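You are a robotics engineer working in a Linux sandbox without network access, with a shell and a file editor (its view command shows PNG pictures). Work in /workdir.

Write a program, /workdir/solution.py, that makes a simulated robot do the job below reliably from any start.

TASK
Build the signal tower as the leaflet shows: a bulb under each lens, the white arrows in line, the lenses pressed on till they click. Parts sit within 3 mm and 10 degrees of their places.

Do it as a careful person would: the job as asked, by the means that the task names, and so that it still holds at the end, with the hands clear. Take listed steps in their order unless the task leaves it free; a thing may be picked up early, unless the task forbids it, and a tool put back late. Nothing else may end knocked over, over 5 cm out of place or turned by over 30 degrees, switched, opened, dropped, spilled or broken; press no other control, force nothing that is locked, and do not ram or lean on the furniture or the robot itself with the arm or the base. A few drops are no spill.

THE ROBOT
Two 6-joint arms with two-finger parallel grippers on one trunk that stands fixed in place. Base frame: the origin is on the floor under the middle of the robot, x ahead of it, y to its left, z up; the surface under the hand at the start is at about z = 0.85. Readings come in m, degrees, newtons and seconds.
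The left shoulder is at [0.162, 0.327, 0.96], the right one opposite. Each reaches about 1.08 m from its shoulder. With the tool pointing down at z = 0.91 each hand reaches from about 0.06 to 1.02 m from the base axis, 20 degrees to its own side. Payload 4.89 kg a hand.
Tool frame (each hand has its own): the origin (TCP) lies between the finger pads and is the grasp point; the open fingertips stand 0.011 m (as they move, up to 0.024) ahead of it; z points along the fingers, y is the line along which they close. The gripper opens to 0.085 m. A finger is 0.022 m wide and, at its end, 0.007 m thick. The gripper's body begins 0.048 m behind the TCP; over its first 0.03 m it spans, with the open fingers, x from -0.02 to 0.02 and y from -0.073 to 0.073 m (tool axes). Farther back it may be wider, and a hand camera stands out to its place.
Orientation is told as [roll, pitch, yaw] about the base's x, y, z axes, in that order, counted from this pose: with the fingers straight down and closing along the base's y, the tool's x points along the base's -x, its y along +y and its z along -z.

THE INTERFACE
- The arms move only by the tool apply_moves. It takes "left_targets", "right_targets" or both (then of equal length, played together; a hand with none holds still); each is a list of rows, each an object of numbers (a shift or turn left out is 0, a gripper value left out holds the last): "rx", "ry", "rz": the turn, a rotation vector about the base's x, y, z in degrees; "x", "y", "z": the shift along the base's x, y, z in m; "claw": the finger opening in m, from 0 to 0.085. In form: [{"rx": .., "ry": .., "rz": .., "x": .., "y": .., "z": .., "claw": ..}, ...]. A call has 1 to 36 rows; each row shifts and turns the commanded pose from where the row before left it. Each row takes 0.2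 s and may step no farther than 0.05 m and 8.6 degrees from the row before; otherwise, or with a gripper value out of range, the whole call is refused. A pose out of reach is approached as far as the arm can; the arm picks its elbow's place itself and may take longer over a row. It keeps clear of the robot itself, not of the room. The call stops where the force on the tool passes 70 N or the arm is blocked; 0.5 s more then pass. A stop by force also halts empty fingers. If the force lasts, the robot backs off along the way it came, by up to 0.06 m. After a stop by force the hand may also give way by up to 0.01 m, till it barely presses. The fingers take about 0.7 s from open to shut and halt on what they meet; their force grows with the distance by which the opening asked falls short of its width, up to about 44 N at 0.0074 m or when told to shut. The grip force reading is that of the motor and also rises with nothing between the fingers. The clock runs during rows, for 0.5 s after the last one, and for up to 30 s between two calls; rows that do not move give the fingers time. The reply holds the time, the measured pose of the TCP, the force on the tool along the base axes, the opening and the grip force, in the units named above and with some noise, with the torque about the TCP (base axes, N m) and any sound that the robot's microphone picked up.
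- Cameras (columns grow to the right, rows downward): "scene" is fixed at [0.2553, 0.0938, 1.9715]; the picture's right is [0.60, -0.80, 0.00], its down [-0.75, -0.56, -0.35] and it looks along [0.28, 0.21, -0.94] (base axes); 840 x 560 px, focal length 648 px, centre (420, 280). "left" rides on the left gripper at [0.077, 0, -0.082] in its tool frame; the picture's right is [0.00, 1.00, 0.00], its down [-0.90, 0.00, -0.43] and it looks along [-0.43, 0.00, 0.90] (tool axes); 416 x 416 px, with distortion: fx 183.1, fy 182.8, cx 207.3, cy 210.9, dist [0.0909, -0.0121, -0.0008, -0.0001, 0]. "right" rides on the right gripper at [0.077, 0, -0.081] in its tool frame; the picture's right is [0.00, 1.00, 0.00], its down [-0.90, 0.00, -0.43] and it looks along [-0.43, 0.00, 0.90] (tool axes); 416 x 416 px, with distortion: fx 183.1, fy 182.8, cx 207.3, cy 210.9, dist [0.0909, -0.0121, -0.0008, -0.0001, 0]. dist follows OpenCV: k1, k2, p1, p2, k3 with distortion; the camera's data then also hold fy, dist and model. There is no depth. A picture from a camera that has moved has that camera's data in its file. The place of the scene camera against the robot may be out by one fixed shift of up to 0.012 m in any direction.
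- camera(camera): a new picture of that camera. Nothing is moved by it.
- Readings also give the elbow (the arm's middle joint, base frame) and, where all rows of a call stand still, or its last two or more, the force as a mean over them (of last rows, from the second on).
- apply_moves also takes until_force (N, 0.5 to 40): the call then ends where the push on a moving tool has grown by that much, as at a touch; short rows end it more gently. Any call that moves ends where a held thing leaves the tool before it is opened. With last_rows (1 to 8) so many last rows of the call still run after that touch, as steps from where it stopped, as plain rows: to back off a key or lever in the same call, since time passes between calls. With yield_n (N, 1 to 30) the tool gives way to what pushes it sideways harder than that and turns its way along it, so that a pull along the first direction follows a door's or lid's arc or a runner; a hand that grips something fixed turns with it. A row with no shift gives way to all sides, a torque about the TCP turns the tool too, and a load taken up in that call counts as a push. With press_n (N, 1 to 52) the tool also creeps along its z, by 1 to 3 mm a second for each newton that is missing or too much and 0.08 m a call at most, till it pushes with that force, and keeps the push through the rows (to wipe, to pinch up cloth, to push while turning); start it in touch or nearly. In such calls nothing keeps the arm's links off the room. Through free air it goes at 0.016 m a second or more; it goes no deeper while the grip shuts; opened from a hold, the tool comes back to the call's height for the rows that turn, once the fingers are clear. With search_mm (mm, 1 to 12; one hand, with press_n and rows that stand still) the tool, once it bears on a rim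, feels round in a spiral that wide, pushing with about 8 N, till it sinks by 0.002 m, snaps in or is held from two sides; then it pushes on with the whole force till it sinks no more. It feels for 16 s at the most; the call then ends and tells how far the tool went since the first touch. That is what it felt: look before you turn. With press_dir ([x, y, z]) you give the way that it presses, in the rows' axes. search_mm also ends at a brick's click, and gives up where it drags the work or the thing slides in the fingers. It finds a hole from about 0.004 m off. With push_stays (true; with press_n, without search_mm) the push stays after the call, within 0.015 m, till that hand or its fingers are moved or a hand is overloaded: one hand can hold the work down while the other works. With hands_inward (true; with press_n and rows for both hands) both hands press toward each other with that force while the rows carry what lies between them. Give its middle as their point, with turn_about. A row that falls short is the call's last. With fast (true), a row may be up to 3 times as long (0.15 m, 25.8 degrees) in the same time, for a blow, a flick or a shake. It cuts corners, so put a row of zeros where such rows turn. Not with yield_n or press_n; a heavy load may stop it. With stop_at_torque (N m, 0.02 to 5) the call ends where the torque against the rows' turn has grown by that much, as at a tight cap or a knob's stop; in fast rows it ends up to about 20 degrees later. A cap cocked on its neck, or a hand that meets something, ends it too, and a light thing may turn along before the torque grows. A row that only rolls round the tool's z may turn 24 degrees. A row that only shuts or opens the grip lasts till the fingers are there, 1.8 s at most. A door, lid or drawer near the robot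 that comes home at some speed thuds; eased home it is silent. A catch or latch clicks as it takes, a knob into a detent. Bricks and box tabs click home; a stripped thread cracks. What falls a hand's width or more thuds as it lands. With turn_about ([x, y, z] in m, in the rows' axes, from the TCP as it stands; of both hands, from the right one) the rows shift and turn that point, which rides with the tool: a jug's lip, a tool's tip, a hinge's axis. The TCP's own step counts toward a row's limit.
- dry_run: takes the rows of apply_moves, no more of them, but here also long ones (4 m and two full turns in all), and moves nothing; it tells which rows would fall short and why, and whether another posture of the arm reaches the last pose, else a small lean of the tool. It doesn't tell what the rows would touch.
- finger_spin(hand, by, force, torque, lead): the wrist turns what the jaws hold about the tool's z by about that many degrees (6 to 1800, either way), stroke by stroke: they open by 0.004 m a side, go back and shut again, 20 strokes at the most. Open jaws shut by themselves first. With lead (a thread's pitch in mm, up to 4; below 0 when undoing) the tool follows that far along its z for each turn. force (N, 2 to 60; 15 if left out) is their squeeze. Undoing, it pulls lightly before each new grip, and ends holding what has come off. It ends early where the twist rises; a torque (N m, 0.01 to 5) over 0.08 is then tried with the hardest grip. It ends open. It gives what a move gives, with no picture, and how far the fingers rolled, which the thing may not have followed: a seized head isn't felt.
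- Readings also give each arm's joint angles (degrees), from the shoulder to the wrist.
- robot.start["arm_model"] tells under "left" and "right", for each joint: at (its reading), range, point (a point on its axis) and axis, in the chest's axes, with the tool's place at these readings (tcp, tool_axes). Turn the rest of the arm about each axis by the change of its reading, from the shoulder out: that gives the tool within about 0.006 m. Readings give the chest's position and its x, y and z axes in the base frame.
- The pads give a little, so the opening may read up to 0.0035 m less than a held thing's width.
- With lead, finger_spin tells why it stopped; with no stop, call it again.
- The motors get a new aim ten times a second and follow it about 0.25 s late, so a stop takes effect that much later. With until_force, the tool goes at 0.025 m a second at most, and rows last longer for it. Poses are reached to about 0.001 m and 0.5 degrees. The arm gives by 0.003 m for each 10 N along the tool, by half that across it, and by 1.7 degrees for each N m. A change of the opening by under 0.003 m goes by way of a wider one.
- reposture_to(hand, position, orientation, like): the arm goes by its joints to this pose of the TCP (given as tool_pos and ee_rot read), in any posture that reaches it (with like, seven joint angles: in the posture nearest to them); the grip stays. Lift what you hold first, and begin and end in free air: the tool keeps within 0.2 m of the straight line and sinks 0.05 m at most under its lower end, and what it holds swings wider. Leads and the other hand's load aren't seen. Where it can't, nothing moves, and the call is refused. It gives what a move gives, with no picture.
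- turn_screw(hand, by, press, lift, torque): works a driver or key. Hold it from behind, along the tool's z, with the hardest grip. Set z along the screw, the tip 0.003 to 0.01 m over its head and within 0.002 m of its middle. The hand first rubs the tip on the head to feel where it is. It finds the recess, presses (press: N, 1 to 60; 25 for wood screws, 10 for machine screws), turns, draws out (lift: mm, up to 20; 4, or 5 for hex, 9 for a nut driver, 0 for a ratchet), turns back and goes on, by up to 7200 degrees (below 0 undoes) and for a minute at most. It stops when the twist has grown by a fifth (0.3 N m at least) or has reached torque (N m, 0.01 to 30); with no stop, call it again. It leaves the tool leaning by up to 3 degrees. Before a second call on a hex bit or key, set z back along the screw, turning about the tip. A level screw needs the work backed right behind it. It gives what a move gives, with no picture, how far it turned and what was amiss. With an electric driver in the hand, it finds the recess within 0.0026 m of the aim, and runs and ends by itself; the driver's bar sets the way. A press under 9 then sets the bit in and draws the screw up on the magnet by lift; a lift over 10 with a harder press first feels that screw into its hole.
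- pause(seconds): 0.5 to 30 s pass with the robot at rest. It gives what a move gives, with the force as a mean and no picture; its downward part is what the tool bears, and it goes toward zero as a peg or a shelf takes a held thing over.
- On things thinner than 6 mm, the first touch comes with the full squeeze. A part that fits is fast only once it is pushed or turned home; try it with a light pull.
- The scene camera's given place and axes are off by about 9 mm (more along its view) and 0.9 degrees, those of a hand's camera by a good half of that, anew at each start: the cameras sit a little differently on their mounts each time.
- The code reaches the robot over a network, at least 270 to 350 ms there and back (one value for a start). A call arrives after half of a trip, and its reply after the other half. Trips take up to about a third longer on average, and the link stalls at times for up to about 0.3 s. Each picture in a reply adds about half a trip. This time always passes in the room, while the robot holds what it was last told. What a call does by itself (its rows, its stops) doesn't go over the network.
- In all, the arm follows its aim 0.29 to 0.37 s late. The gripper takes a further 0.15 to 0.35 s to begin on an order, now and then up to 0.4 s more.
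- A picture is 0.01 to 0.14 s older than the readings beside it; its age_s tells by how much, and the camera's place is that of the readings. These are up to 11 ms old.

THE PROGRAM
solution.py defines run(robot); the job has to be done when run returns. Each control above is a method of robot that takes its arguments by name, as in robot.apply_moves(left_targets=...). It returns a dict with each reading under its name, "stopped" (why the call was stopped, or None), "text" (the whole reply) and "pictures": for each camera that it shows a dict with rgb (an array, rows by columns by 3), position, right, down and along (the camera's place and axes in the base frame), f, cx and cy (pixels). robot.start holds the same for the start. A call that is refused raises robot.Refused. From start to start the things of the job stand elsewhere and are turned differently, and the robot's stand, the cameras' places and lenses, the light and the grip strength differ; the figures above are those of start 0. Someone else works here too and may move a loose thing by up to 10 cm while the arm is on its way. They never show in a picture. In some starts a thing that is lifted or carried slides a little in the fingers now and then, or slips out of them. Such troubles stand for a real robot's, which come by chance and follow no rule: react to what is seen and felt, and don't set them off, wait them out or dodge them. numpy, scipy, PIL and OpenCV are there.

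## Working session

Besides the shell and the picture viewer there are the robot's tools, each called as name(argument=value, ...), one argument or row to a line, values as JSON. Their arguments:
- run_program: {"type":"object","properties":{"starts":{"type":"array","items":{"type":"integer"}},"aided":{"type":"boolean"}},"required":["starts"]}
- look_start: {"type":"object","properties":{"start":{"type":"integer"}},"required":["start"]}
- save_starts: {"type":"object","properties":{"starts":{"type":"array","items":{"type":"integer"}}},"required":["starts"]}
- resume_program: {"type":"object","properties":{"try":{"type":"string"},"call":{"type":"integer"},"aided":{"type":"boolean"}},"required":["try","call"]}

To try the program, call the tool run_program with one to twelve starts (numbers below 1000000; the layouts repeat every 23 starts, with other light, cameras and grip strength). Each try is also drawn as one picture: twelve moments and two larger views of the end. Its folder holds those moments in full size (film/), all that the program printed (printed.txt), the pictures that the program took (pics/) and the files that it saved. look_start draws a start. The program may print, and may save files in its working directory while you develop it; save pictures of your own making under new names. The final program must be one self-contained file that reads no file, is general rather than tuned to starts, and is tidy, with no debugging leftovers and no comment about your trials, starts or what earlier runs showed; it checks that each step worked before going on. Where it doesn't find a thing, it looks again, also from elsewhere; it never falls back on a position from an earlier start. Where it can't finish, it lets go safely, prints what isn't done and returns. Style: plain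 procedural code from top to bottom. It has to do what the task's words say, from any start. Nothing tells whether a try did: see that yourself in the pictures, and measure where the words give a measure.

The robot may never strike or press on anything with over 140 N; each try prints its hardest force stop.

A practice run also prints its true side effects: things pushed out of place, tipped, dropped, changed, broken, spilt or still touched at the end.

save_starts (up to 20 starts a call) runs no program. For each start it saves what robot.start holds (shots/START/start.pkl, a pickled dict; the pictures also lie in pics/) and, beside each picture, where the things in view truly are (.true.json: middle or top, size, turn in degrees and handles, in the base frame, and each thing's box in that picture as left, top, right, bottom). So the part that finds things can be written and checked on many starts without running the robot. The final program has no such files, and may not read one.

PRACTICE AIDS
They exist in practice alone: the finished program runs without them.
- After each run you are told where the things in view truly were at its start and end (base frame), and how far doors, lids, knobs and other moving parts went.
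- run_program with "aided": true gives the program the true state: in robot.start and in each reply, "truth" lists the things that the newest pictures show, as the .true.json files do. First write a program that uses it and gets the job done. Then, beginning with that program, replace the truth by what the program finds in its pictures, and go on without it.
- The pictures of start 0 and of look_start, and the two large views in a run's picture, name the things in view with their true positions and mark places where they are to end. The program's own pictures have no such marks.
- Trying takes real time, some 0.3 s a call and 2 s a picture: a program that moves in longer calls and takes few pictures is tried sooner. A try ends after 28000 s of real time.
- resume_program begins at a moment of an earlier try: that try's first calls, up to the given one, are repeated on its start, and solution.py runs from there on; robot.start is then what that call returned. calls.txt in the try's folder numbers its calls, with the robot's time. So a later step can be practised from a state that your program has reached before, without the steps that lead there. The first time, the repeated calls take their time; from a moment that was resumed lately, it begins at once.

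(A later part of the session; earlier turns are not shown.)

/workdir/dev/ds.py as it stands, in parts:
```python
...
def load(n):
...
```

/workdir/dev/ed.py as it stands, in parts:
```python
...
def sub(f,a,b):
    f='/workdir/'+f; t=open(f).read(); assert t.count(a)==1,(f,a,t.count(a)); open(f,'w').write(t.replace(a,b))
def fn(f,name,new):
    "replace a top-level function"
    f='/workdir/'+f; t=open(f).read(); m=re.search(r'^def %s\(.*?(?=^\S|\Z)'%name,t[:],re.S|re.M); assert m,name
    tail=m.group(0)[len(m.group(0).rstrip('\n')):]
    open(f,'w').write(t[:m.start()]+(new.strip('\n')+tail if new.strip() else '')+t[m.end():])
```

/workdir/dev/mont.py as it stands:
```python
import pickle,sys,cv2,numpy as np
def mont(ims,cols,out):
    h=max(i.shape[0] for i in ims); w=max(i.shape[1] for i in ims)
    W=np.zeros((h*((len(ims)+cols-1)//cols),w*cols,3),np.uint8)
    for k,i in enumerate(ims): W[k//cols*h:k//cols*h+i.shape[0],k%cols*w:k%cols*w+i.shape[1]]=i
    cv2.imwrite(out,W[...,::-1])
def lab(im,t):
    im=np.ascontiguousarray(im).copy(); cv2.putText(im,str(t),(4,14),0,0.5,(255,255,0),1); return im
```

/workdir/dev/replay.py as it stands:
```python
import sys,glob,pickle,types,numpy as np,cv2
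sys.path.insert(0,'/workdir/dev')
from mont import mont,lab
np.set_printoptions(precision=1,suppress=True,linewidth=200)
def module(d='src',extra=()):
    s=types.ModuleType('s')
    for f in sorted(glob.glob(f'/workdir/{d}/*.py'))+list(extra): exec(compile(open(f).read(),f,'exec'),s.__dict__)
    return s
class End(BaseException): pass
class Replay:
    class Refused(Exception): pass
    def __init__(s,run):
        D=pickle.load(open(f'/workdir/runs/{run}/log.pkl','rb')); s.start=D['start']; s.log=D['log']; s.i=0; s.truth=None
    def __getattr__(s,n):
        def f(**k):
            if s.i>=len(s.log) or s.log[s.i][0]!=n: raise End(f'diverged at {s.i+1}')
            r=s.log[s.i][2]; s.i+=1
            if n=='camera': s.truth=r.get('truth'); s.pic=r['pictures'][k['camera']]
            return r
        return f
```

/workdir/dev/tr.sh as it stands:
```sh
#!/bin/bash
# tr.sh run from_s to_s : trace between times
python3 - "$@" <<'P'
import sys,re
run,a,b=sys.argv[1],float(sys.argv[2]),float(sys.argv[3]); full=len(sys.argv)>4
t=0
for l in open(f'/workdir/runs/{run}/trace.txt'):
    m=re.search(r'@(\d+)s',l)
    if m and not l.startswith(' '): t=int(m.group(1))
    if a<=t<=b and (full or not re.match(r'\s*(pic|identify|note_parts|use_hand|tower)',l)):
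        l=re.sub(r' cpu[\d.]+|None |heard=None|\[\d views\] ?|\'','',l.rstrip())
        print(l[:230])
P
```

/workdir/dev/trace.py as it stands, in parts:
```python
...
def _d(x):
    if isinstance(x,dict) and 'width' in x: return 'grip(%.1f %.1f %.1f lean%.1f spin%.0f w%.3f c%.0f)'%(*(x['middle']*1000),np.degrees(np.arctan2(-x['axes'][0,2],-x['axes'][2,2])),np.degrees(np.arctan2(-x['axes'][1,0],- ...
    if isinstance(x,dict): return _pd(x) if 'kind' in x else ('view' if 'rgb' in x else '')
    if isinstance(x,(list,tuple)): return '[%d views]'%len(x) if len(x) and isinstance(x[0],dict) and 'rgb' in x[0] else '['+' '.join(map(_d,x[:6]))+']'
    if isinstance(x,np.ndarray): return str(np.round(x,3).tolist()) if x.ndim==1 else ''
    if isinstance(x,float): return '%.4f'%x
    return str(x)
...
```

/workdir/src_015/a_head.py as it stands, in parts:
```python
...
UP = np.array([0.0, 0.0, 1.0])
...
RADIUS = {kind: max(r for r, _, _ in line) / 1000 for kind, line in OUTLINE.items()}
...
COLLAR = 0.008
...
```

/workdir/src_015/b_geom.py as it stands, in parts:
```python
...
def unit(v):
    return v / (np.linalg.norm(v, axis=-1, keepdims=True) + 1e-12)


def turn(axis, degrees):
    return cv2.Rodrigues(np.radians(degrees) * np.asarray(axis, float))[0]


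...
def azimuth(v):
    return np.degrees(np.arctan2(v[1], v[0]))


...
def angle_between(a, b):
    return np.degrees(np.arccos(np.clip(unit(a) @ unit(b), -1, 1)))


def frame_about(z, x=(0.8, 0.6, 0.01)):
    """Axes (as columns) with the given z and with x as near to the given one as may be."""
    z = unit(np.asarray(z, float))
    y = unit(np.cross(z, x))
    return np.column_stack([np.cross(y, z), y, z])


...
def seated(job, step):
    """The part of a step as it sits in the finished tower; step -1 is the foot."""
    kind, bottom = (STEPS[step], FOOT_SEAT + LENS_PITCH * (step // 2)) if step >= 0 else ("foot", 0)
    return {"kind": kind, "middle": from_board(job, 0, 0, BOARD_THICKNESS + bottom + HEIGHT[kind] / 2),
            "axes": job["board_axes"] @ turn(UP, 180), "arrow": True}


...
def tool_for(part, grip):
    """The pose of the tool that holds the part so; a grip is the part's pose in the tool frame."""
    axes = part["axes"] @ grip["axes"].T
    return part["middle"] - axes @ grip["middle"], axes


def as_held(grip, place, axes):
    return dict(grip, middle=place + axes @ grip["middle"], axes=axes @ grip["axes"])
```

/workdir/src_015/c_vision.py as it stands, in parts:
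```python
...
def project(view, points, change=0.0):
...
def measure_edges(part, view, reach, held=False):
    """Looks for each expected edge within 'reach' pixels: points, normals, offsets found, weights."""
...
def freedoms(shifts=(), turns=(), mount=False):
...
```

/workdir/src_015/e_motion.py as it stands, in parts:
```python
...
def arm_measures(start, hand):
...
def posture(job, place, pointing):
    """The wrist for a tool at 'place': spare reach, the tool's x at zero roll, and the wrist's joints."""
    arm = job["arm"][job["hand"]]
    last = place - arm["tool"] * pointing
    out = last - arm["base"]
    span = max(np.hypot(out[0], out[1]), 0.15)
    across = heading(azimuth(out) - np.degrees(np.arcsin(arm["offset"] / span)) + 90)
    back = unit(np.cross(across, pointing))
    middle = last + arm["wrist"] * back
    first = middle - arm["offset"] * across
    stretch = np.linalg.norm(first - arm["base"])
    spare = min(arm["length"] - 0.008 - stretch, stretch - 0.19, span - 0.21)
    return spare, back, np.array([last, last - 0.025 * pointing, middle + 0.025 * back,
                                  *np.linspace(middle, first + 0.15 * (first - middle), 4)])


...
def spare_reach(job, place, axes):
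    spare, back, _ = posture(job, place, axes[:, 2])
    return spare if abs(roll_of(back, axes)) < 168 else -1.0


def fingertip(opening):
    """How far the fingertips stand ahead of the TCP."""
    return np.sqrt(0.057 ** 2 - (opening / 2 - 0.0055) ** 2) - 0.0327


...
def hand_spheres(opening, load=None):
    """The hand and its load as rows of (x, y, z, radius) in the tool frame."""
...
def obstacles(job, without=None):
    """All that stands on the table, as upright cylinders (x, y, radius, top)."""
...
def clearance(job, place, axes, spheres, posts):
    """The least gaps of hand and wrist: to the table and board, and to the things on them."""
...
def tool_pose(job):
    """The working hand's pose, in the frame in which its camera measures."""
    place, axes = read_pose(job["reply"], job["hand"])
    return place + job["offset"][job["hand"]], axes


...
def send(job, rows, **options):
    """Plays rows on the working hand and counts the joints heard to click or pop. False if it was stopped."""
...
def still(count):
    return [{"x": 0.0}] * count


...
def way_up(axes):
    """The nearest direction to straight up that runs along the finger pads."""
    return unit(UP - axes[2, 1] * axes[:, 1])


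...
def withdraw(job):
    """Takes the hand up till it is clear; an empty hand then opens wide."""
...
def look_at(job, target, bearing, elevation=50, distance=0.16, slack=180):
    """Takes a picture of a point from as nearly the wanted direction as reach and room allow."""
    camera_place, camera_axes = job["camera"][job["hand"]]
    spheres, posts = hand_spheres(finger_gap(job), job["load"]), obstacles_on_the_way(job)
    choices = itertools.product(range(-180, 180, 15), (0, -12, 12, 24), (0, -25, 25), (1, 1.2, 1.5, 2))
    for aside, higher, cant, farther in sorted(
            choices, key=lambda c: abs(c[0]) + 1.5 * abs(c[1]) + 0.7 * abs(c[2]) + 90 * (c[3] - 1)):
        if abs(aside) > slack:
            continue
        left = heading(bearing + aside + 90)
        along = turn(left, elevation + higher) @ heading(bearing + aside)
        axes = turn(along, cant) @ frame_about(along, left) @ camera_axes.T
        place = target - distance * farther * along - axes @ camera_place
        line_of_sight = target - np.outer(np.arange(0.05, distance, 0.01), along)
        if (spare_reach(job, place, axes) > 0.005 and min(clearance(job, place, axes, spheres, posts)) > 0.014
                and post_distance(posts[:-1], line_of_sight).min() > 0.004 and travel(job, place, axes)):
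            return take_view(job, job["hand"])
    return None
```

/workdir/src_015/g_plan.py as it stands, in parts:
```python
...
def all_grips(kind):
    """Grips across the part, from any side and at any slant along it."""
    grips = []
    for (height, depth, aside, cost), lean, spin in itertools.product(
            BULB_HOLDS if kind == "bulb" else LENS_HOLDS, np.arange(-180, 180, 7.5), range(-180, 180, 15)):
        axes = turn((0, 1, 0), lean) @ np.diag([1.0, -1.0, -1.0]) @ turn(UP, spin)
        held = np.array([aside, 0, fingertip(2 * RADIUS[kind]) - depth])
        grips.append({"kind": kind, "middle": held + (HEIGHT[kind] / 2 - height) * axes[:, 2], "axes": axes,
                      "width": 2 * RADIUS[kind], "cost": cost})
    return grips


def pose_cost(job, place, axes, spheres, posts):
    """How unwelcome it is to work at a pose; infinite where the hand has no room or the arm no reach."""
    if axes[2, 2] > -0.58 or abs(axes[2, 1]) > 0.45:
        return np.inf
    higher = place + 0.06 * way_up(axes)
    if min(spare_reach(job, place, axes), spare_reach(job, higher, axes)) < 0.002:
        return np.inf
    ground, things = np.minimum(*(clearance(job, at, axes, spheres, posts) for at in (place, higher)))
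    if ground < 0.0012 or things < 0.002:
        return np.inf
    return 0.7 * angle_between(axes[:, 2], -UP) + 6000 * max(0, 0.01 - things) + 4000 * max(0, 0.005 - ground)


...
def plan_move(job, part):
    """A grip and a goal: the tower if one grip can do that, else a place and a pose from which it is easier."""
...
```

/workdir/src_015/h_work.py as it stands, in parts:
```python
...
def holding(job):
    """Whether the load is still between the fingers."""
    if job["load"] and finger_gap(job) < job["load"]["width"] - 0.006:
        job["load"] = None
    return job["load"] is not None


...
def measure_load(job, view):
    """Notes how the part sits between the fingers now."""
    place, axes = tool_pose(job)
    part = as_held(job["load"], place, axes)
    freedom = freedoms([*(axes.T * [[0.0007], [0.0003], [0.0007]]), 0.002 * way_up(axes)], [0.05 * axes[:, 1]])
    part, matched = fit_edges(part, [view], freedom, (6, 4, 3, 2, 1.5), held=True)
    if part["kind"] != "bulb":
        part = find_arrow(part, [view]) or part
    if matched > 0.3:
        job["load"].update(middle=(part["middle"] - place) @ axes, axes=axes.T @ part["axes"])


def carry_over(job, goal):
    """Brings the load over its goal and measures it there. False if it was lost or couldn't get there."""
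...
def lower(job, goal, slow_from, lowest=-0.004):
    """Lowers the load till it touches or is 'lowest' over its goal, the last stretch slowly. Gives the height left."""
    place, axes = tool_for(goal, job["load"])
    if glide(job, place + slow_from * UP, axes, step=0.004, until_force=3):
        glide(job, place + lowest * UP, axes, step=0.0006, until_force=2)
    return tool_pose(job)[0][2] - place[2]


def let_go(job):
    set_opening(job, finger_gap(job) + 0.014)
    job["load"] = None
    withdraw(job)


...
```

```bash
cd /workdir && dev/tr.sh 015_start19 520 830; echo; dev/tr.sh 015_start16 270 400
```

```text
finish_step  -> True  @530s
examine red(576.6 -142.6 871.1 t179 a78 s0.79) -> red(576.7 -142.9 871.1 t180 a90 s0.87) ERR[-0.3, 0.1, 0.1] t180 a-176 @539s
plan_move red(576.7 -142.9 871.1 t180 a90 s0.87) -> [grip(3.5 0.0 3.4 lean135.0 spin-0 w0.075 c42) red(593.8 -155.4 875.3 t90 a-15)]  @539s
set_down red(593.8 -155.4 875.3 t90 a-15) -> True  @588s
  measure_load view -> grip(3.2 -0.2 4.7 lean130.9 spin0 w0.075 c42)red(595.8 -156.0 1034.7 t86 a-15) ERR[-1.2, 1.0, 1.7] t88 a166 @566s
  lower red(593.8 -155.4 875.3 t90 a-15) 0.0060 -> 0.0015  @580s
    #205 {until_force: 2} touch pos[0.5945, -0.1546, 0.8828] F[0.0, 0.1, 0.8] gap0.0491 
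examine red(593.8 -155.4 875.3 t90 a-15) -> red(592.9 -157.2 875.3 t90 a-14 s0.83) ERR[-0.1, 0.8, 0.3] t90 a166 @597s
plan_move red(592.9 -157.2 875.3 t90 a-14 s0.83) -> [grip(-4.0 0.0 10.0 lean-52.5 spin-180 w0.075 c27) red(593.8 -155.4 871.5 t0 a-45)]  @597s
set_down red(593.8 -155.4 871.5 t0 a-45) -> False  @622s
  travel [0.598, -0.159, 0.953]  -> False  @622s
    #219 {} stopped in row 13 (right hand): the held thing left the tool; the commanded pose is now the measured one pos[0.6011, -0.1604, 0.9775] F[-0.1, 0.3, 0.3] gap0.0 
recover  ->  @675s
  finish_step  -> False  @642s
  finish_step  -> True  @654s
examine red(463.9 -82.2 871.6 t180 a163 s0.70) -> red(464.3 -82.4 870.9 t179 a59 s0.88) ERR[0.3, 0.6, -0.1] t180 a148 @690s
plan_move red(464.3 -82.4 870.9 t179 a59 s0.88) -> [grip(3.5 0.0 3.4 lean135.0 spin-0 w0.075 c43) red(565.6 -183.8 875.3 t90 a-45)]  @690s
set_down red(565.6 -183.8 875.3 t90 a-45) -> True  @733s
  measure_load view -> grip(1.9 -0.0 3.8 lean133.5 spin-0 w0.075 c43)red(566.0 -183.3 948.3 t89 a-45) ERR[-1.0, 0.7, 1.3] t90 a135 @718s
  lower red(565.6 -183.8 875.3 t90 a-45) 0.0060 -> 0.0013  @727s
    #257 {until_force: 2} touch pos[0.5662, -0.1832, 0.8811] F[-0.2, -0.4, 0.6] gap0.0498 
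examine red(565.6 -183.8 875.3 t90 a-45) -> red(561.8 -187.0 875.2 t90 a-45 s0.84) ERR[-0.2, -0.0, 0.2] t90 a135 @745s
plan_move red(561.8 -187.0 875.2 t90 a-45 s0.84) -> [grip(3.0 0.0 10.9 lean37.5 spin-0 w0.075 c37) red(565.6 -183.8 871.5 t0 a-15)]  @745s
set_down red(565.6 -183.8 871.5 t0 a-15) -> True  @786s
  measure_load view -> grip(2.5 0.1 11.3 lean38.1 spin-0 w0.075 c37)red(564.6 -183.5 942.9 t1 a-15) ERR[-1.4, 0.5, -0.1] t1 a59 @771s
  lower red(565.6 -183.8 871.5 t0 a-15) 0.0060 -> -0.0001  @780s
    #274 {until_force: 2} touch pos[0.5702, -0.1855, 0.8822] F[0.5, -0.2, 1.1] gap0.0499 
examine red(565.6 -183.8 871.5 t0 a-15) -> red(566.5 -184.4 870.9 t0 a58* s0.87) ERR[-0.5, 0.6, -0.1] t0 a59 @801s
plan_move red(566.5 -184.4 870.9 t0 a58* s0.87) -> [grip(0.0 0.0 11.9 lean-0.0 spin-0 w0.075 c0) red(813.0 -147.6 1038.5 t0 a135*)]  @801s

finish_step  -> True  @273s
examine orange(1022.5 -79.8 879.2 t17 a38 s0.74) -> orange(1022.1 -80.4 880.4 t15 a21 s0.77) ERR[-0.9, 0.6, 0.4] t16 a110 @282s
  look_at [1.023, -0.08, 0.879] -115.5344 45 ->  @282s
  look_at [1.023, -0.08, 0.879] 154.4656 45 ->  @282s
plan_move orange(1022.1 -80.4 880.4 t15 a21 s0.77) ->  @282s
  calibrate -> True [815.107, -148.635, 849.273][-2.909, 3.893, -8.58, 1.597, 4.048, -3.489][1.633, -0.063, 0.366] @319s
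examine orange(1022.1 -80.4 880.4 t15 a21 s0.77) -> orange(1025.3 -80.9 878.8 t15 a109* s0.79) ERR[2.3, 0.1, -1.2] t16 a110 @326s
plan_move orange(1025.3 -80.9 878.8 t15 a109* s0.79) ->  @326s
```

```bash
cd /workdir/dev && mkdir -p snap && cat > x1.py <<'E'
from replay import *
import copy
cv2.setNumThreads(1)
s=module(sys.argv[1]); ml=s.measure_load
def hook(job,view):
    data.append((copy.deepcopy({k:x for k,x in job.items() if k not in('robot','parts')}),copy.deepcopy(view),job['robot'].truth)); ml(job,view)
s.measure_load=hook
for run in sys.argv[2:]:
    data=[]
    try: s.run(Replay(run))
    except End as e: print(run,e)
    pickle.dump(data,open(f'snap/load_{run}.pkl','wb'))
E
export OMP_NUM_THREADS=1 OPENBLAS_NUM_THREADS=1; (python3 x1.py src_015 015_start{1,2,5,8,9,10} & python3 x1.py src_015 015_start{11,14,16,17,19,20}; wait) | sort | uniq -c
cat > t14.py <<'E'
from replay import *
s=module(); ims=[]; E=[];N=[]
want=sys.argv[1]
for f in sorted(glob.glob('snap/load_*.pkl')):
  for job,v,T in pickle.load(open(f,'rb')):
    k=job['load']['kind']
    if (k=='bulb')!=(want=='bulb'): continue
    P=s.tool_pose(job); nom=s.as_held(job['load'],*P); s.measure_load(job,v); h=s.as_held(job['load'],*P)
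    t=min([t for t in T if k in t['name']],key=lambda t:np.linalg.norm(t['centre']-h['middle'])); c=t['centre']+job['offset'][job['hand']]
    F=s.frame_about(s.UP,P[1][:,0]); e=(h['middle']-c)@F*1000; n=(nom['middle']-c)@F*1000
    tl=[s.angle_between(p['axes'][:,2],s.UP) for p in(nom,h)]; E.append([*e,tl[1]-t['tilt']]); N.append([*n,tl[0]-t['tilt']])
    if np.abs(np.r_[e,n]).max()>1.8 or max(abs(E[-1][3]),abs(N[-1][3]))>3: print(len(ims),f[10:-4],k,job['done'],'nominal',n,'measured',e,'tilt nom %.0f meas %.0f true %s'%(*tl,t['tilt']))
    o=np.round(s.project(v,h['middle'])).astype(int)-[20,34]
    im=cv2.resize((np.clip(v['rgb']*.9,0,1)**.6*255).astype(np.uint8)[o[1]:o[1]+68,o[0]:o[0]+40],None,fx=3.5,fy=3.5,interpolation=cv2.INTER_CUBIC)
    for u in s.project(v,h['middle']+s.measure_edges(h,v,2,True)[0]@h['axes'].T): cv2.circle(im,tuple(np.int32(((u-o+.5)*3.5-.5)*16)),8,(255,0,255),-1,cv2.LINE_AA,4)
    ims.append(lab(im,len(ims)))
np.set_printoptions(precision=2)
print(len(E),'nominal',np.mean(N,0),np.std(N,0),'measured',np.mean(E,0),np.std(E,0))
mont(ims[:36],12,'/workdir/v/m0.png')
E
python3 t14.py lens; python3 t14.py bulb
```

```text
      1 Not done: orange, bulb, red
      1 The orange slipped from the fingers.
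      1 The red slipped from the fingers.
     11 The tower is built.
2 015_start1 red 5 nominal [ 1.4 -0.3  7.1] measured [ 1.1 -0.3  2.2] tilt nom 0 meas 3 true 6
6 015_start10 red 5 nominal [-2.   0.1 -1. ] measured [ 0.5  0.2 -1.2] tilt nom 90 meas 90 true 90
9 015_start11 green 1 nominal [ 0.1  0.4 -4.1] measured [-0.3  0.7  0.3] tilt nom 0 meas 0 true 0
11 015_start11 red 5 nominal [-1.4 -0.4 -5.3] measured [-1.3 -0.1 -0.4] tilt nom 0 meas 1 true 0
22 015_start19 orange 3 nominal [-0.5  0.3  3.1] measured [-1.   0.3  0. ] tilt nom 0 meas 0 true 0
24 015_start19 red 5 nominal [ 2.  -0.6  2.8] measured [ 0.9 -0.4  2.1] tilt nom 90 meas 86 true 88
25 015_start19 red 5 nominal [2.  0.2 0.9] measured [0.6 0.2 1.8] tilt nom 90 meas 89 true 90
29 015_start2 orange 3 nominal [0.4 0.5 2. ] measured [0.1 0.5 1. ] tilt nom 0 meas 0 true 0
38 015_start8 green 1 nominal [ 1.   0.2 -2.1] measured [-0.  -0.   1.1] tilt nom 0 meas 0 true 0
41 015_start8 red 5 nominal [ 0.7  0.3 -3.6] measured [-0.7  0.1  0.6] tilt nom 0 meas 0 true 0
45 nominal [-0.01  0.01  0.23 -0.4 ] [0.97 0.31 1.84 0.99] measured [-0.27 -0.02  0.45 -0.06] [0.55 0.32 0.73 0.73]
6 015_start11 bulb 0 nominal [-0.   0.5 -2.9] measured [-0.5  0.5 -1.5] tilt nom 0 meas 1 true 0
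11 015_start14 bulb 4 nominal [-1.6  0.3  0.1] measured [-1.5  0.2 -0.3] tilt nom 0 meas 6 true 0
12 015_start14 bulb 4 nominal [-1.3 -0.9 -0.2] measured [-1.4 -0.8 -0.3] tilt nom 0 meas 0 true 6
13 015_start14 bulb 4 nominal [-1.4 -0.6 -0.2] measured [-1.4 -0.6 -0.3] tilt nom 0 meas 0 true 7
26 015_start2 bulb 4 nominal [ 0.7 -0.2 -0.6] measured [-0.3 -0.2  0.2] tilt nom 90 meas 85 true 90
27 015_start2 bulb 4 nominal [ 0.7 -0.1 -0.1] measured [ 1.5 -0.2 -1.9] tilt nom 0 meas 5 true 1
43 nominal [-0.02 -0.   -0.29 -0.57] [0.64 0.35 0.75 1.43] measured [-0.16 -0.    0.1   0.78] [0.62 0.34 0.77 2.22]
```

View /workdir/v/m0.png

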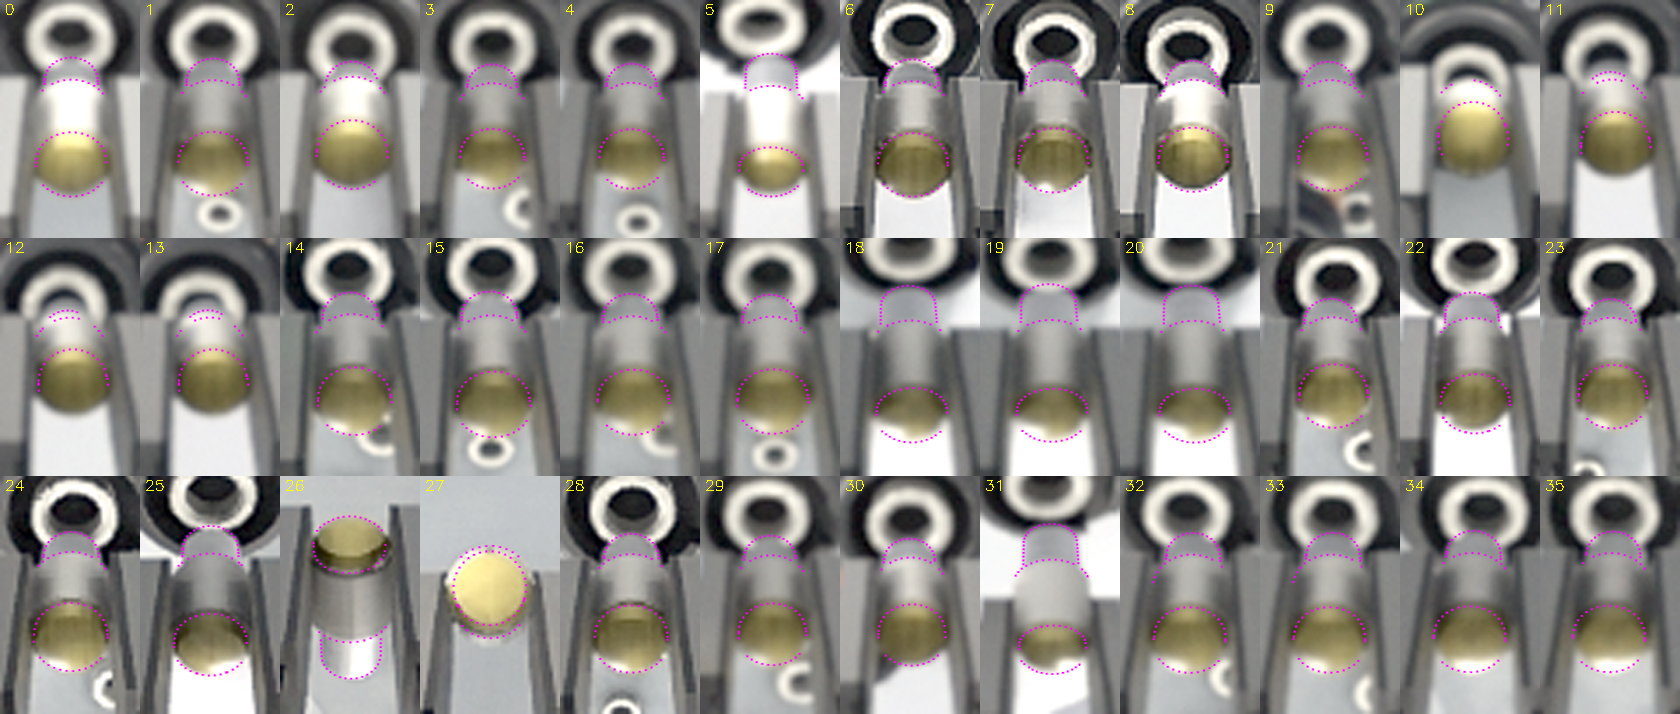

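```bash
cd /workdir && cat > dev/ins.py <<'E'
import sys,re,glob
for f in sorted(sum((glob.glob(f'/workdir/runs/{a}_start*/trace.txt') for a in sys.argv[1:]),[])):
    o=f.split('/')[-2]+':'; on=False
    for l in open(f):
        if not l.startswith(' '): on=l.startswith('insert'); o+=' |' if on else ''
        if 'pop' in l: o+=' POP'
        if 'click_home' in l and 'False' in l: o+=' NOCLICK'
        if re.match(r'finish_step.*False',l): o+=' BADSTEP'
        if re.match(r'pick_up.*False',l): o+=' nopick'
        if l.startswith(('recover','put_away','press_again')): o+=' '+l.split()[0]
        m=re.search(r"until_force': (4.5|6|9)\}",l)
        if m: o+=' F'+m.group(1)
        if not on: continue
        m=re.search(r'lower (\w).*-> (\S+)',l)
        if m: o+=' %s%.1f'%(m.group(1),float(m.group(2))*1000)
        m=re.search(r'pos\[(.*?), (.*?), (.*?)\]',l)
        if m:
            p=[float(x)*1000 for x in m.groups()]
            if 'press_n' in l: o+='(%.1f,%.1f,%.1f)'%tuple(a-b for a,b in zip(p,q)) if abs(p[2]-q[2])>.6 or float(o.split()[-1][1:].replace('!','').replace('OP','9'))>3 else ''
            else: q=p; o+='!' if o.split()[-1][0]!='b' else ''
    print(o)
E
python3 dev/ins.py 015; dev/tr.sh 015_start17 440 530 | cut -c1-170
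```

```text
015_start1: | b0.2 | g3.8 | b3.4(0.0,0.0,-5.4) | recover | o3.0 | b5.6(-0.2,-0.2,-6.3) | r3.3
015_start10: | b1.3(-0.1,0.1,-2.6) | g3.9 | b-0.9 | o4.4 | b-1.3 | r3.6
015_start11: | b4.2(0.3,0.3,-6.7) | g4.1 | b5.6(0.4,0.2,-6.1) | o3.2 | b6.1(0.1,0.0,-5.3) | r3.3
015_start14: | b-0.4 | g4.1 | b-0.6 | o3.4 | b6.1 POP(-0.4,0.4,-1.3) b7.2(-0.2,0.4,-1.3) b-1.2 press_again | r5.1
015_start16: nopick | b2.9(0.0,-0.2,-2.4) | g3.6 | b4.7(0.3,0.4,-5.9)
015_start17: | b-0.3 | g3.2 | b5.3(0.1,-0.2,-5.9) | o2.6 | b5.6(0.0,0.6,-0.8) b5.9(0.1,0.8,-0.8) b-0.7 | r2.4
015_start19: nopick | b4.1(-0.2,0.1,-4.8) | g4.0 | b5.9(0.1,0.1,-5.3) | o3.0 | b4.7(-0.2,0.1,-5.8) recover | r3.8
015_start2: | b5.1(0.5,0.3,-5.6) | g4.8! | b1.1(-0.3,-0.3,-1.3) | o3.0! | b5.7(-1.0,0.0,-5.5) | r3.1
015_start20: | b-0.7 | g3.7 | b4.5(-0.4,0.1,-6.3) | o3.9 | b4.5(0.2,0.3,-5.9) | r4.0
015_start5: | b5.6(-0.5,0.1,-0.8) b5.7(0.6,0.9,-7.0) | g4.0 | b7.1(0.0,-0.4,-0.7) b6.2(0.3,0.0,-5.8) | o3.9! | b4.9(-0.2,-0.9,-5.8) | r2.9
015_start8: | b5.5(-0.2,0.1,-6.1) | g3.8 | b4.7(0.0,0.1,-5.9) | o4.3 | b-0.6 | r3.5
015_start9: | b5.7(0.2,0.5,-6.5) | g3.6 | b4.9(0.2,0.2,-6.1) | o3.2 | b-0.4 | r3.5 F4.5
insert  -> True  @481s
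  measure_load view -> grip(1.3 -0.0 23.1 lean12.7 spin-105 w0.041 c11)bulb(630.2 372.9 1058.0 t3 a-180) ERR[-0.8, 1.9, 1.0] t1 a116 @437s
  lower bulb(629.8 371.6 1033.4 t0 a-179*) 0.0130 -> 0.0056  @444s
    #161 {until_force: 2} touch pos[0.6313, 0.3656, 1.0613] F[0.3, 1.2, -0.1] gap0.0156 
  #162 {press_n: 6, yield_n: 1}  pos[0.6313, 0.3662, 1.0605] F[-1.1, 0.6, 6.8] gap0.0156 
  measure_load view -> grip(1.4 0.2 23.4 lean14.2 spin-105 w0.041 c11)bulb(630.2 371.4 1056.7 t2 a-180) ERR[-0.8, 1.4, 0.7] t2 a116 @451s
  lower bulb(630.2 369.6 1033.4 t0 a-179*) 0.0130 -> 0.0059  @458s
    #167 {until_force: 2} touch pos[0.6317, 0.3643, 1.0618] F[0.3, 0.3, 0.3] gap0.0156 
  #168 {press_n: 6, yield_n: 1}  pos[0.6318, 0.3651, 1.061] F[-0.7, 0.5, 4.3] gap0.0156 
  measure_load view -> grip(1.1 0.4 23.2 lean13.4 spin-105 w0.041 c11)bulb(628.7 372.5 1058.3 t1 a-179) ERR[-0.3, 2.5, 0.3] t1 a117 @465s
  lower bulb(629.2 373.5 1033.4 t0 a-179*) 0.0130 -> -0.0007  @473s
    #173 {until_force: 2} touch pos[0.6315, 0.3669, 1.055] F[-0.5, -0.9, 0.5] gap0.0156 
  #174 {press_n: 6, yield_n: 1}  pos[0.6316, 0.3668, 1.0549] F[-0.5, 1.3, 7.0] gap0.0156 
finish_step  -> True  @494s
examine red(700.0 480.6 883.5 t2 a37 s0.67) -> red(700.6 480.7 883.8 t0 a5 s0.77) ERR[-0.4, 1.7, 0.8] t0 a-107 @520s
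plan_move red(700.6 480.7 883.8 t0 a5 s0.77) -> [grip(0.0 0.0 11.9 lean-0.0 spin-105 w0.075 c0) red(661.4 232.0 884.4 t0 a-179)]  @520s
```

```bash
cd /workdir/dev && cat t8.py t9.py; python3 - <<'E'
from replay import *
np.set_printoptions(precision=3)
s=module(); R=Replay('015_start16')
for h in s.HANDS: print(s.arm_measures(R.start,h))
m=R.start['arm_model']['right']
for k in('at','range','point','axis'): print(k,m[k])
print(R.start['right_elbow'])
E
```

```text
from ds import *
exec(compile(open('/workdir/dev/trace.py').read(),'trace','exec'),s.__dict__)
for n in (2,10,16,19):
    job,V,D=load(n); job['hands']=[job['hand']]
    vs=[v for v in V if v['tag'] in('survey','foot')]
    job['mount'][job['hand']]*=0; job['board_origin']=job['board_origin']+[0.03,-0.03,0]
    print(n,s.calibrate(job,vs[:5]),(job['board_origin']-D['origin'])*1000,len(s.find_clutter(job,vs[:5])),s.calibrate(job,vs),(job['board_origin']-D['origin'])*1000)
    job['clutter']=s.find_clutter(job,vs); s.note_parts(job,vs[:5])
    for p in job['parts']:
        job['done']={'bulb':4,'green':1,'orange':3,'red':5}[p['kind']]; p['arrow']=p['kind']!='bulb' and s.upright(p)
        t=time.time(); print('   ',s._pd(p),s._d(s.plan_move(job,p)),'%.1fs'%(time.time()-t))
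from ds import *
job,V,D=load(16)
job['clutter']=[(*s.from_board(job,*q)[:2],0.025,0.975) for q in [(0.13,-0.053),(0.182,-0.106),(0.18,0),(0.232,-0.051),(0.229,0.054),(0.283,0.108)]]
G=[g for g in s.all_grips('orange') if g['axes'][2,2]<-.58 and g['cost']==0]
sp=s.hand_spheres(.062)
for u in (0.04,0.08,0.11,0.14,0.17):
    o=[]
    for v in (0.08,0.12,0.16,0.2,0.24,0.28,0.32):
        p=s.make_part('orange',s.from_board(job,u,v,0.024+.012*(u<.075))); c=''
        for job['hand'],job['done'] in(('right',0),('right',5),('left',0),('left',5)):
            posts=s.obstacles(job)
            c+='x' if any(s.pose_cost(job,*s.tool_for(p,g),sp,posts)<1e9 for g in G) else '.'
        o.append(c+'(%.2f)'%np.hypot(*p['middle'][:2]))
    print(u,*o)
import json
for n in range(23):
    T={tuple(t['centre']):t['name'] for c in('scene','left','right') for t in json.load(open(f'/workdir/shots/{n}/pics/000_{c}.true.json'))['things'] if 'lens' in t['name'] or t['name']=='bulb'}
    o=[(k[:3],c[:2],round(np.hypot(*c[:2]),3),round(min(np.hypot(c[0]-.06,c[1]-y) for y in(.42,-.42)),3)) for c,k in T.items() if min(np.hypot(c[0]-.06,c[1]-y) for y in(.42,-.42))>.9]
    if o: print(n,len(T),*['%s %s r%.3f arm%.3f'%x for x in o])
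{'base': array([0.06, 0.42, 0.96]), 'length': np.float64(0.816946533116503), 'wrist': np.float64(0.09999486000000002), 'offset': np.float64(-0.13393773), 'tool': np.float64(0.24200000037805308)}
{'base': array([ 0.06, -0.42,  0.96]), 'length': np.float64(0.8170026695045465), 'wrist': np.float64(0.09993472), 'offset': np.float64(0.13402085999999996), 'tool': np.float64(0.2420000000033862)}
at [1.14, -7.06, 0.0, 83.94, 76.89, 90.01, 1.13]
range [[-170.0, 170.0], [-95.0, 112.0], [0.0, 0.0], [2.0, 164.0], [-66.0, 273.0], [-170.0, 170.0], [-175.0, 175.0]]
point [[0.06, -0.42, 0.0], [0.0573, -0.282, 0.0], [0.0573, -0.282, 0.0], [0.0077, -0.414, 0.4218], [0.3894, -0.4065, 0.5107], [0.3868, -0.2795, 0.5107], [0.4868, -0.2775, 0.4107]]
axis [[0.0, 0.0, 1.0], [-0.0198, 0.9998, 0.0], [0.0, 0.0, 0.0], [-0.0198, 0.9998, 0.0], [0.0198, -0.9998, 0.0], [-0.9998, -0.0198, 0.0], [0.0, -0.0001, -1.0]]
[0.0109, -0.4132, 1.3815]
```

```bash
cd /workdir/dev && cat > x2.py <<'E'
from replay import *
import copy
s=module(sys.argv[1]); pm=s.plan_move
def hook(job,part):
    data.append(copy.deepcopy(({k:x for k,x in job.items() if k!='robot'},part))); return pm(job,part)
s.plan_move=hook
for run in sys.argv[2:]:
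    data=[]
    try: s.run(Replay(run))
    except End as e: print(run,e)
    pickle.dump(data,open(f'snap/plan_{run}.pkl','wb'))
E
python3 x2.py src_015 015_start16; cat > t15.py <<'E'
from replay import *
import itertools
s=module()
job,part=pickle.load(open('snap/plan_015_start16.pkl','rb'))[-2]
print(np.array(job['clutter'])*1000)
sp=s.hand_spheres(.062)
for job['hand'],job['done'] in(('right',0),('right',2),('right',3),('right',5),('left',3)):
  posts=s.obstacles(job,part); res=[]
  for (h,d,a,c),lean,spin in itertools.product(s.LENS_HOLDS,np.arange(-80,80,2.5),range(-180,180,5)):
    ax=s.turn((0,1,0),lean)@np.diag([1.,-1,-1])@s.turn(s.UP,spin); g=dict(middle=np.array([a,0,s.fingertip(.0496)-d])+(.024-h)*ax[:,2],axes=ax)
    p,A=s.tool_for(part,g); r=s.spare_reach(job,p,A)
    if r<0.002: continue
    gr,th=s.clearance(job,p,A,sp,posts)
    if gr>0.001: res.append((round(th*1000,1),round(gr*1000),round(r*1000),round(s.spare_reach(job,p+.06*s.UP,A)*1000),h,a,float(lean),spin,round(s.angle_between(A[:,2],-s.UP)),round(s.azimuth(A[:,2]))))
  print(job['hand'],job['done'],len(res),*sorted(res)[::-1][:3],*sorted(r for r in res if r[5]==0)[::-1][:2],sep='\n  ')
E
python3 t15.py
```

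```text
Not done: orange, bulb, red
[[ 866.  -349.9   25.   973.7]
 [1087.5 -270.6   25.   969.7]
 [1021.1 -278.1   25.   969.7]
 [ 939.6 -349.4   25.   973.7]
 [ 867.  -277.7   25.   977.7]
 [ 943.3 -280.1   25.   973.7]
 [1111.8  115.6   25.   969.7]
 [1289.7  -43.    25.   953.7]
 [ 997.5 -339.1   25.   953.7]
 [1190.1   44.    25.   993.7]
 [ 980.9 -398.6   25.   961.7]
 [1146.    81.9   25.  1005.7]]
right
  0
  947
  (np.float64(39.8), 20, 2, -8, 0.031, 0.006, -35.0, 20, 27, 22)
  (np.float64(39.8), 20, 2, -8, 0.031, -0.006, 35.0, -160, 27, 22)
  (np.float64(36.6), 19, 6, -4, 0.031, -0.006, 35.0, -165, 28, 28)
  (np.float64(21.0), 9, 3, -6, 0.026, 0, 37.5, -160, 29, 20)
  (np.float64(21.0), 9, 3, -6, 0.026, 0, -37.5, 20, 29, 20)
right
  2
  947
  (np.float64(21.5), 16, 5, -4, 0.031, 0.006, -35.0, -15, 36, 57)
  (np.float64(21.5), 16, 5, -4, 0.031, -0.006, 35.0, 165, 36, 57)
  (np.float64(20.5), 20, 2, -8, 0.031, 0.006, -35.0, 20, 27, 22)
  (np.float64(4.8), 4, 2, -6, 0.021, 0, 35.0, 170, 35, 52)
  (np.float64(4.8), 4, 2, -6, 0.021, 0, -35.0, -10, 35, 52)
right
  3
  947
  (np.float64(21.2), 16, 5, -4, 0.031, 0.006, -35.0, -15, 36, 57)
  (np.float64(21.2), 16, 5, -4, 0.031, -0.006, 35.0, 165, 36, 57)
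  (np.float64(17.7), 22, 3, -6, 0.031, 0.006, 37.5, 165, 38, 55)
  (np.float64(2.2), 7, 6, -2, 0.026, 0, 37.5, 165, 38, 55)
  (np.float64(2.2), 7, 6, -2, 0.026, 0, -37.5, -15, 38, 55)
right
  5
  947
  (np.float64(9.9), 15, 9, 1, 0.031, 0.006, -37.5, -20, 40, 59)
  (np.float64(9.9), 15, 9, 1, 0.031, -0.006, 37.5, 160, 40, 59)
  (np.float64(6.3), 15, 4, -4, 0.031, 0.006, -37.5, -25, 41, 63)
  (np.float64(-2.0), 3, 4, -4, 0.021, 0, 37.5, 160, 40, 59)
  (np.float64(-2.0), 3, 4, -4, 0.021, 0, -37.5, -20, 40, 59)
left
  3
  6
  (np.float64(31.9), 18, 3, 1, 0.031, 0.006, -67.5, 55, 53, -33)
  (np.float64(30.4), 6, 4, 3, 0.031, -0.006, -75.0, 55, 60, -33)
  (np.float64(27.7), 18, 6, 4, 0.031, 0.006, -70.0, 55, 55, -33)
```

```bash
cd /workdir/dev && python3 - <<'E'
from ed import *
sub('src/e_motion.py','arm["length"] - 0.008 - stretch','arm["length"] - 0.003 - stretch')
sub('src/e_motion.py','if (spare_reach(job, place, axes) > 0.005 and','if (spare_reach(job, place, axes) > 0.012 and')
sub('src/g_plan.py','''    if min(spare_reach(job, place, axes), spare_reach(job, higher, axes)) < 0.002:
''','''    spare = min(spare_reach(job, place, axes), spare_reach(job, higher, axes))
    if spare < 0:
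''')
sub('src/g_plan.py','''    return 0.7 * angle_between(axes[:, 2], -UP) + 6000 * max(0, 0.01 - things) + 4000 * max(0, 0.005 - ground)
''','''    return (0.7 * angle_between(axes[:, 2], -UP) + 6000 * max(0, 0.01 - things) + 4000 * max(0, 0.005 - ground)
            + 2000 * max(0, 0.012 - spare))
''')
sub('src/g_plan.py','''    """Grips across the part, from any side and at any slant along it."""''','''    """Grips across the part, from any side and at any slant along it; best where the camera sees its side."""''')
sub('src/g_plan.py','''"width": 2 * RADIUS[kind], "cost": cost})''','''"width": 2 * RADIUS[kind], "cost": cost + 40 * max(0, axes[0, 2])})''')
sub('src/h_work.py','''    freedom = freedoms([*(axes.T * [[0.0007], [0.0003], [0.0007]]), 0.002 * way_up(axes)], [0.05 * axes[:, 1]])
''','''    shifts = [*(axes.T * [[0.0007], [0.0003], [0.0007]]), 0.003 * way_up(axes)]
    freedom = freedoms(shifts, [(0.012 if part["kind"] == "bulb" else 0.05) * axes[:, 1]])
''')
fn('src/h_work.py','insert','''
def slip_in(job, goal):
    """Lowers the load over the tower; a bulb is pressed lightly and follows the socket's mouth.

    Gives how far the load is from its goal.
    """
    if goal["kind"] != "bulb":
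        lower(job, goal, COLLAR + 0.004, 0.0043)
    elif lower(job, goal, COLLAR + 0.005) < COLLAR + 0.006 and holding(job):
        send(job, still(14), press_n=6, press_dir=[0.0, 0.0, -1.0], yield_n=1)
    return as_held(job["load"], *tool_pose(job))["middle"] - goal["middle"] if holding(job) else None


def insert(job):
    """Puts a bulb into the socket, or a lens loosely over the collar, and lets go. False if that failed.

    A small push from the side pops the tower's joints, so the hand never forces what it holds.
    """
    drift = np.zeros(3)
    for aside in (0, None, 0.002, None, -0.002, None, 0.004, -0.004):
        if not carry_over(job, seated(job, job["done"])):
            return False
        goal = seated(job, job["done"])
        aim = drift if aside is None else aside * unit(np.cross(UP, tool_pose(job)[1][:, 1]))
        if goal["kind"] == "bulb":
            lower(job, dict(goal, middle=goal["middle"] + aim), COLLAR + 0.005)
            touch = tool_pose(job)[0]
            if holding(job):
                send(job, still(14), press_n=6, press_dir=[0.0, 0.0, -1.0], yield_n=1)
            drift = aim + 0.0014 * unit((tool_pose(job)[0] - touch) * [1, 1, 0])
        else:
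            lower(job, dict(goal, middle=goal["middle"] + aim), COLLAR + 0.004, 0.0043)
        if not holding(job):
            return False
        left_over = tool_pose(job)[0][2] - tool_for(goal, job["load"])[0][2]
        if left_over < (0.0035 if goal["kind"] == "bulb" else 0.0058):
            job["parts"].append(dict(goal, arrow=False))
            let_go(job)
            return True
        withdraw(job)
    return False
''')
fn('src/h_work.py','slip_in','')
E
./build.sh dev/trace.py; python3 - <<'E'
from replay import *
s=module(extra=['/workdir/dev/trace.py'])
for job,part in pickle.load(open('snap/plan_015_start16.pkl','rb'))[-2:]: print(s._d(s.plan_move(job,part)))
E
```

```text
1532 solution.py
[grip(-1.7 0.0 21.5 lean37.5 spin165 w0.075 c111) orange(635.8 -141.9 874.7 t0 a135)]
None
```

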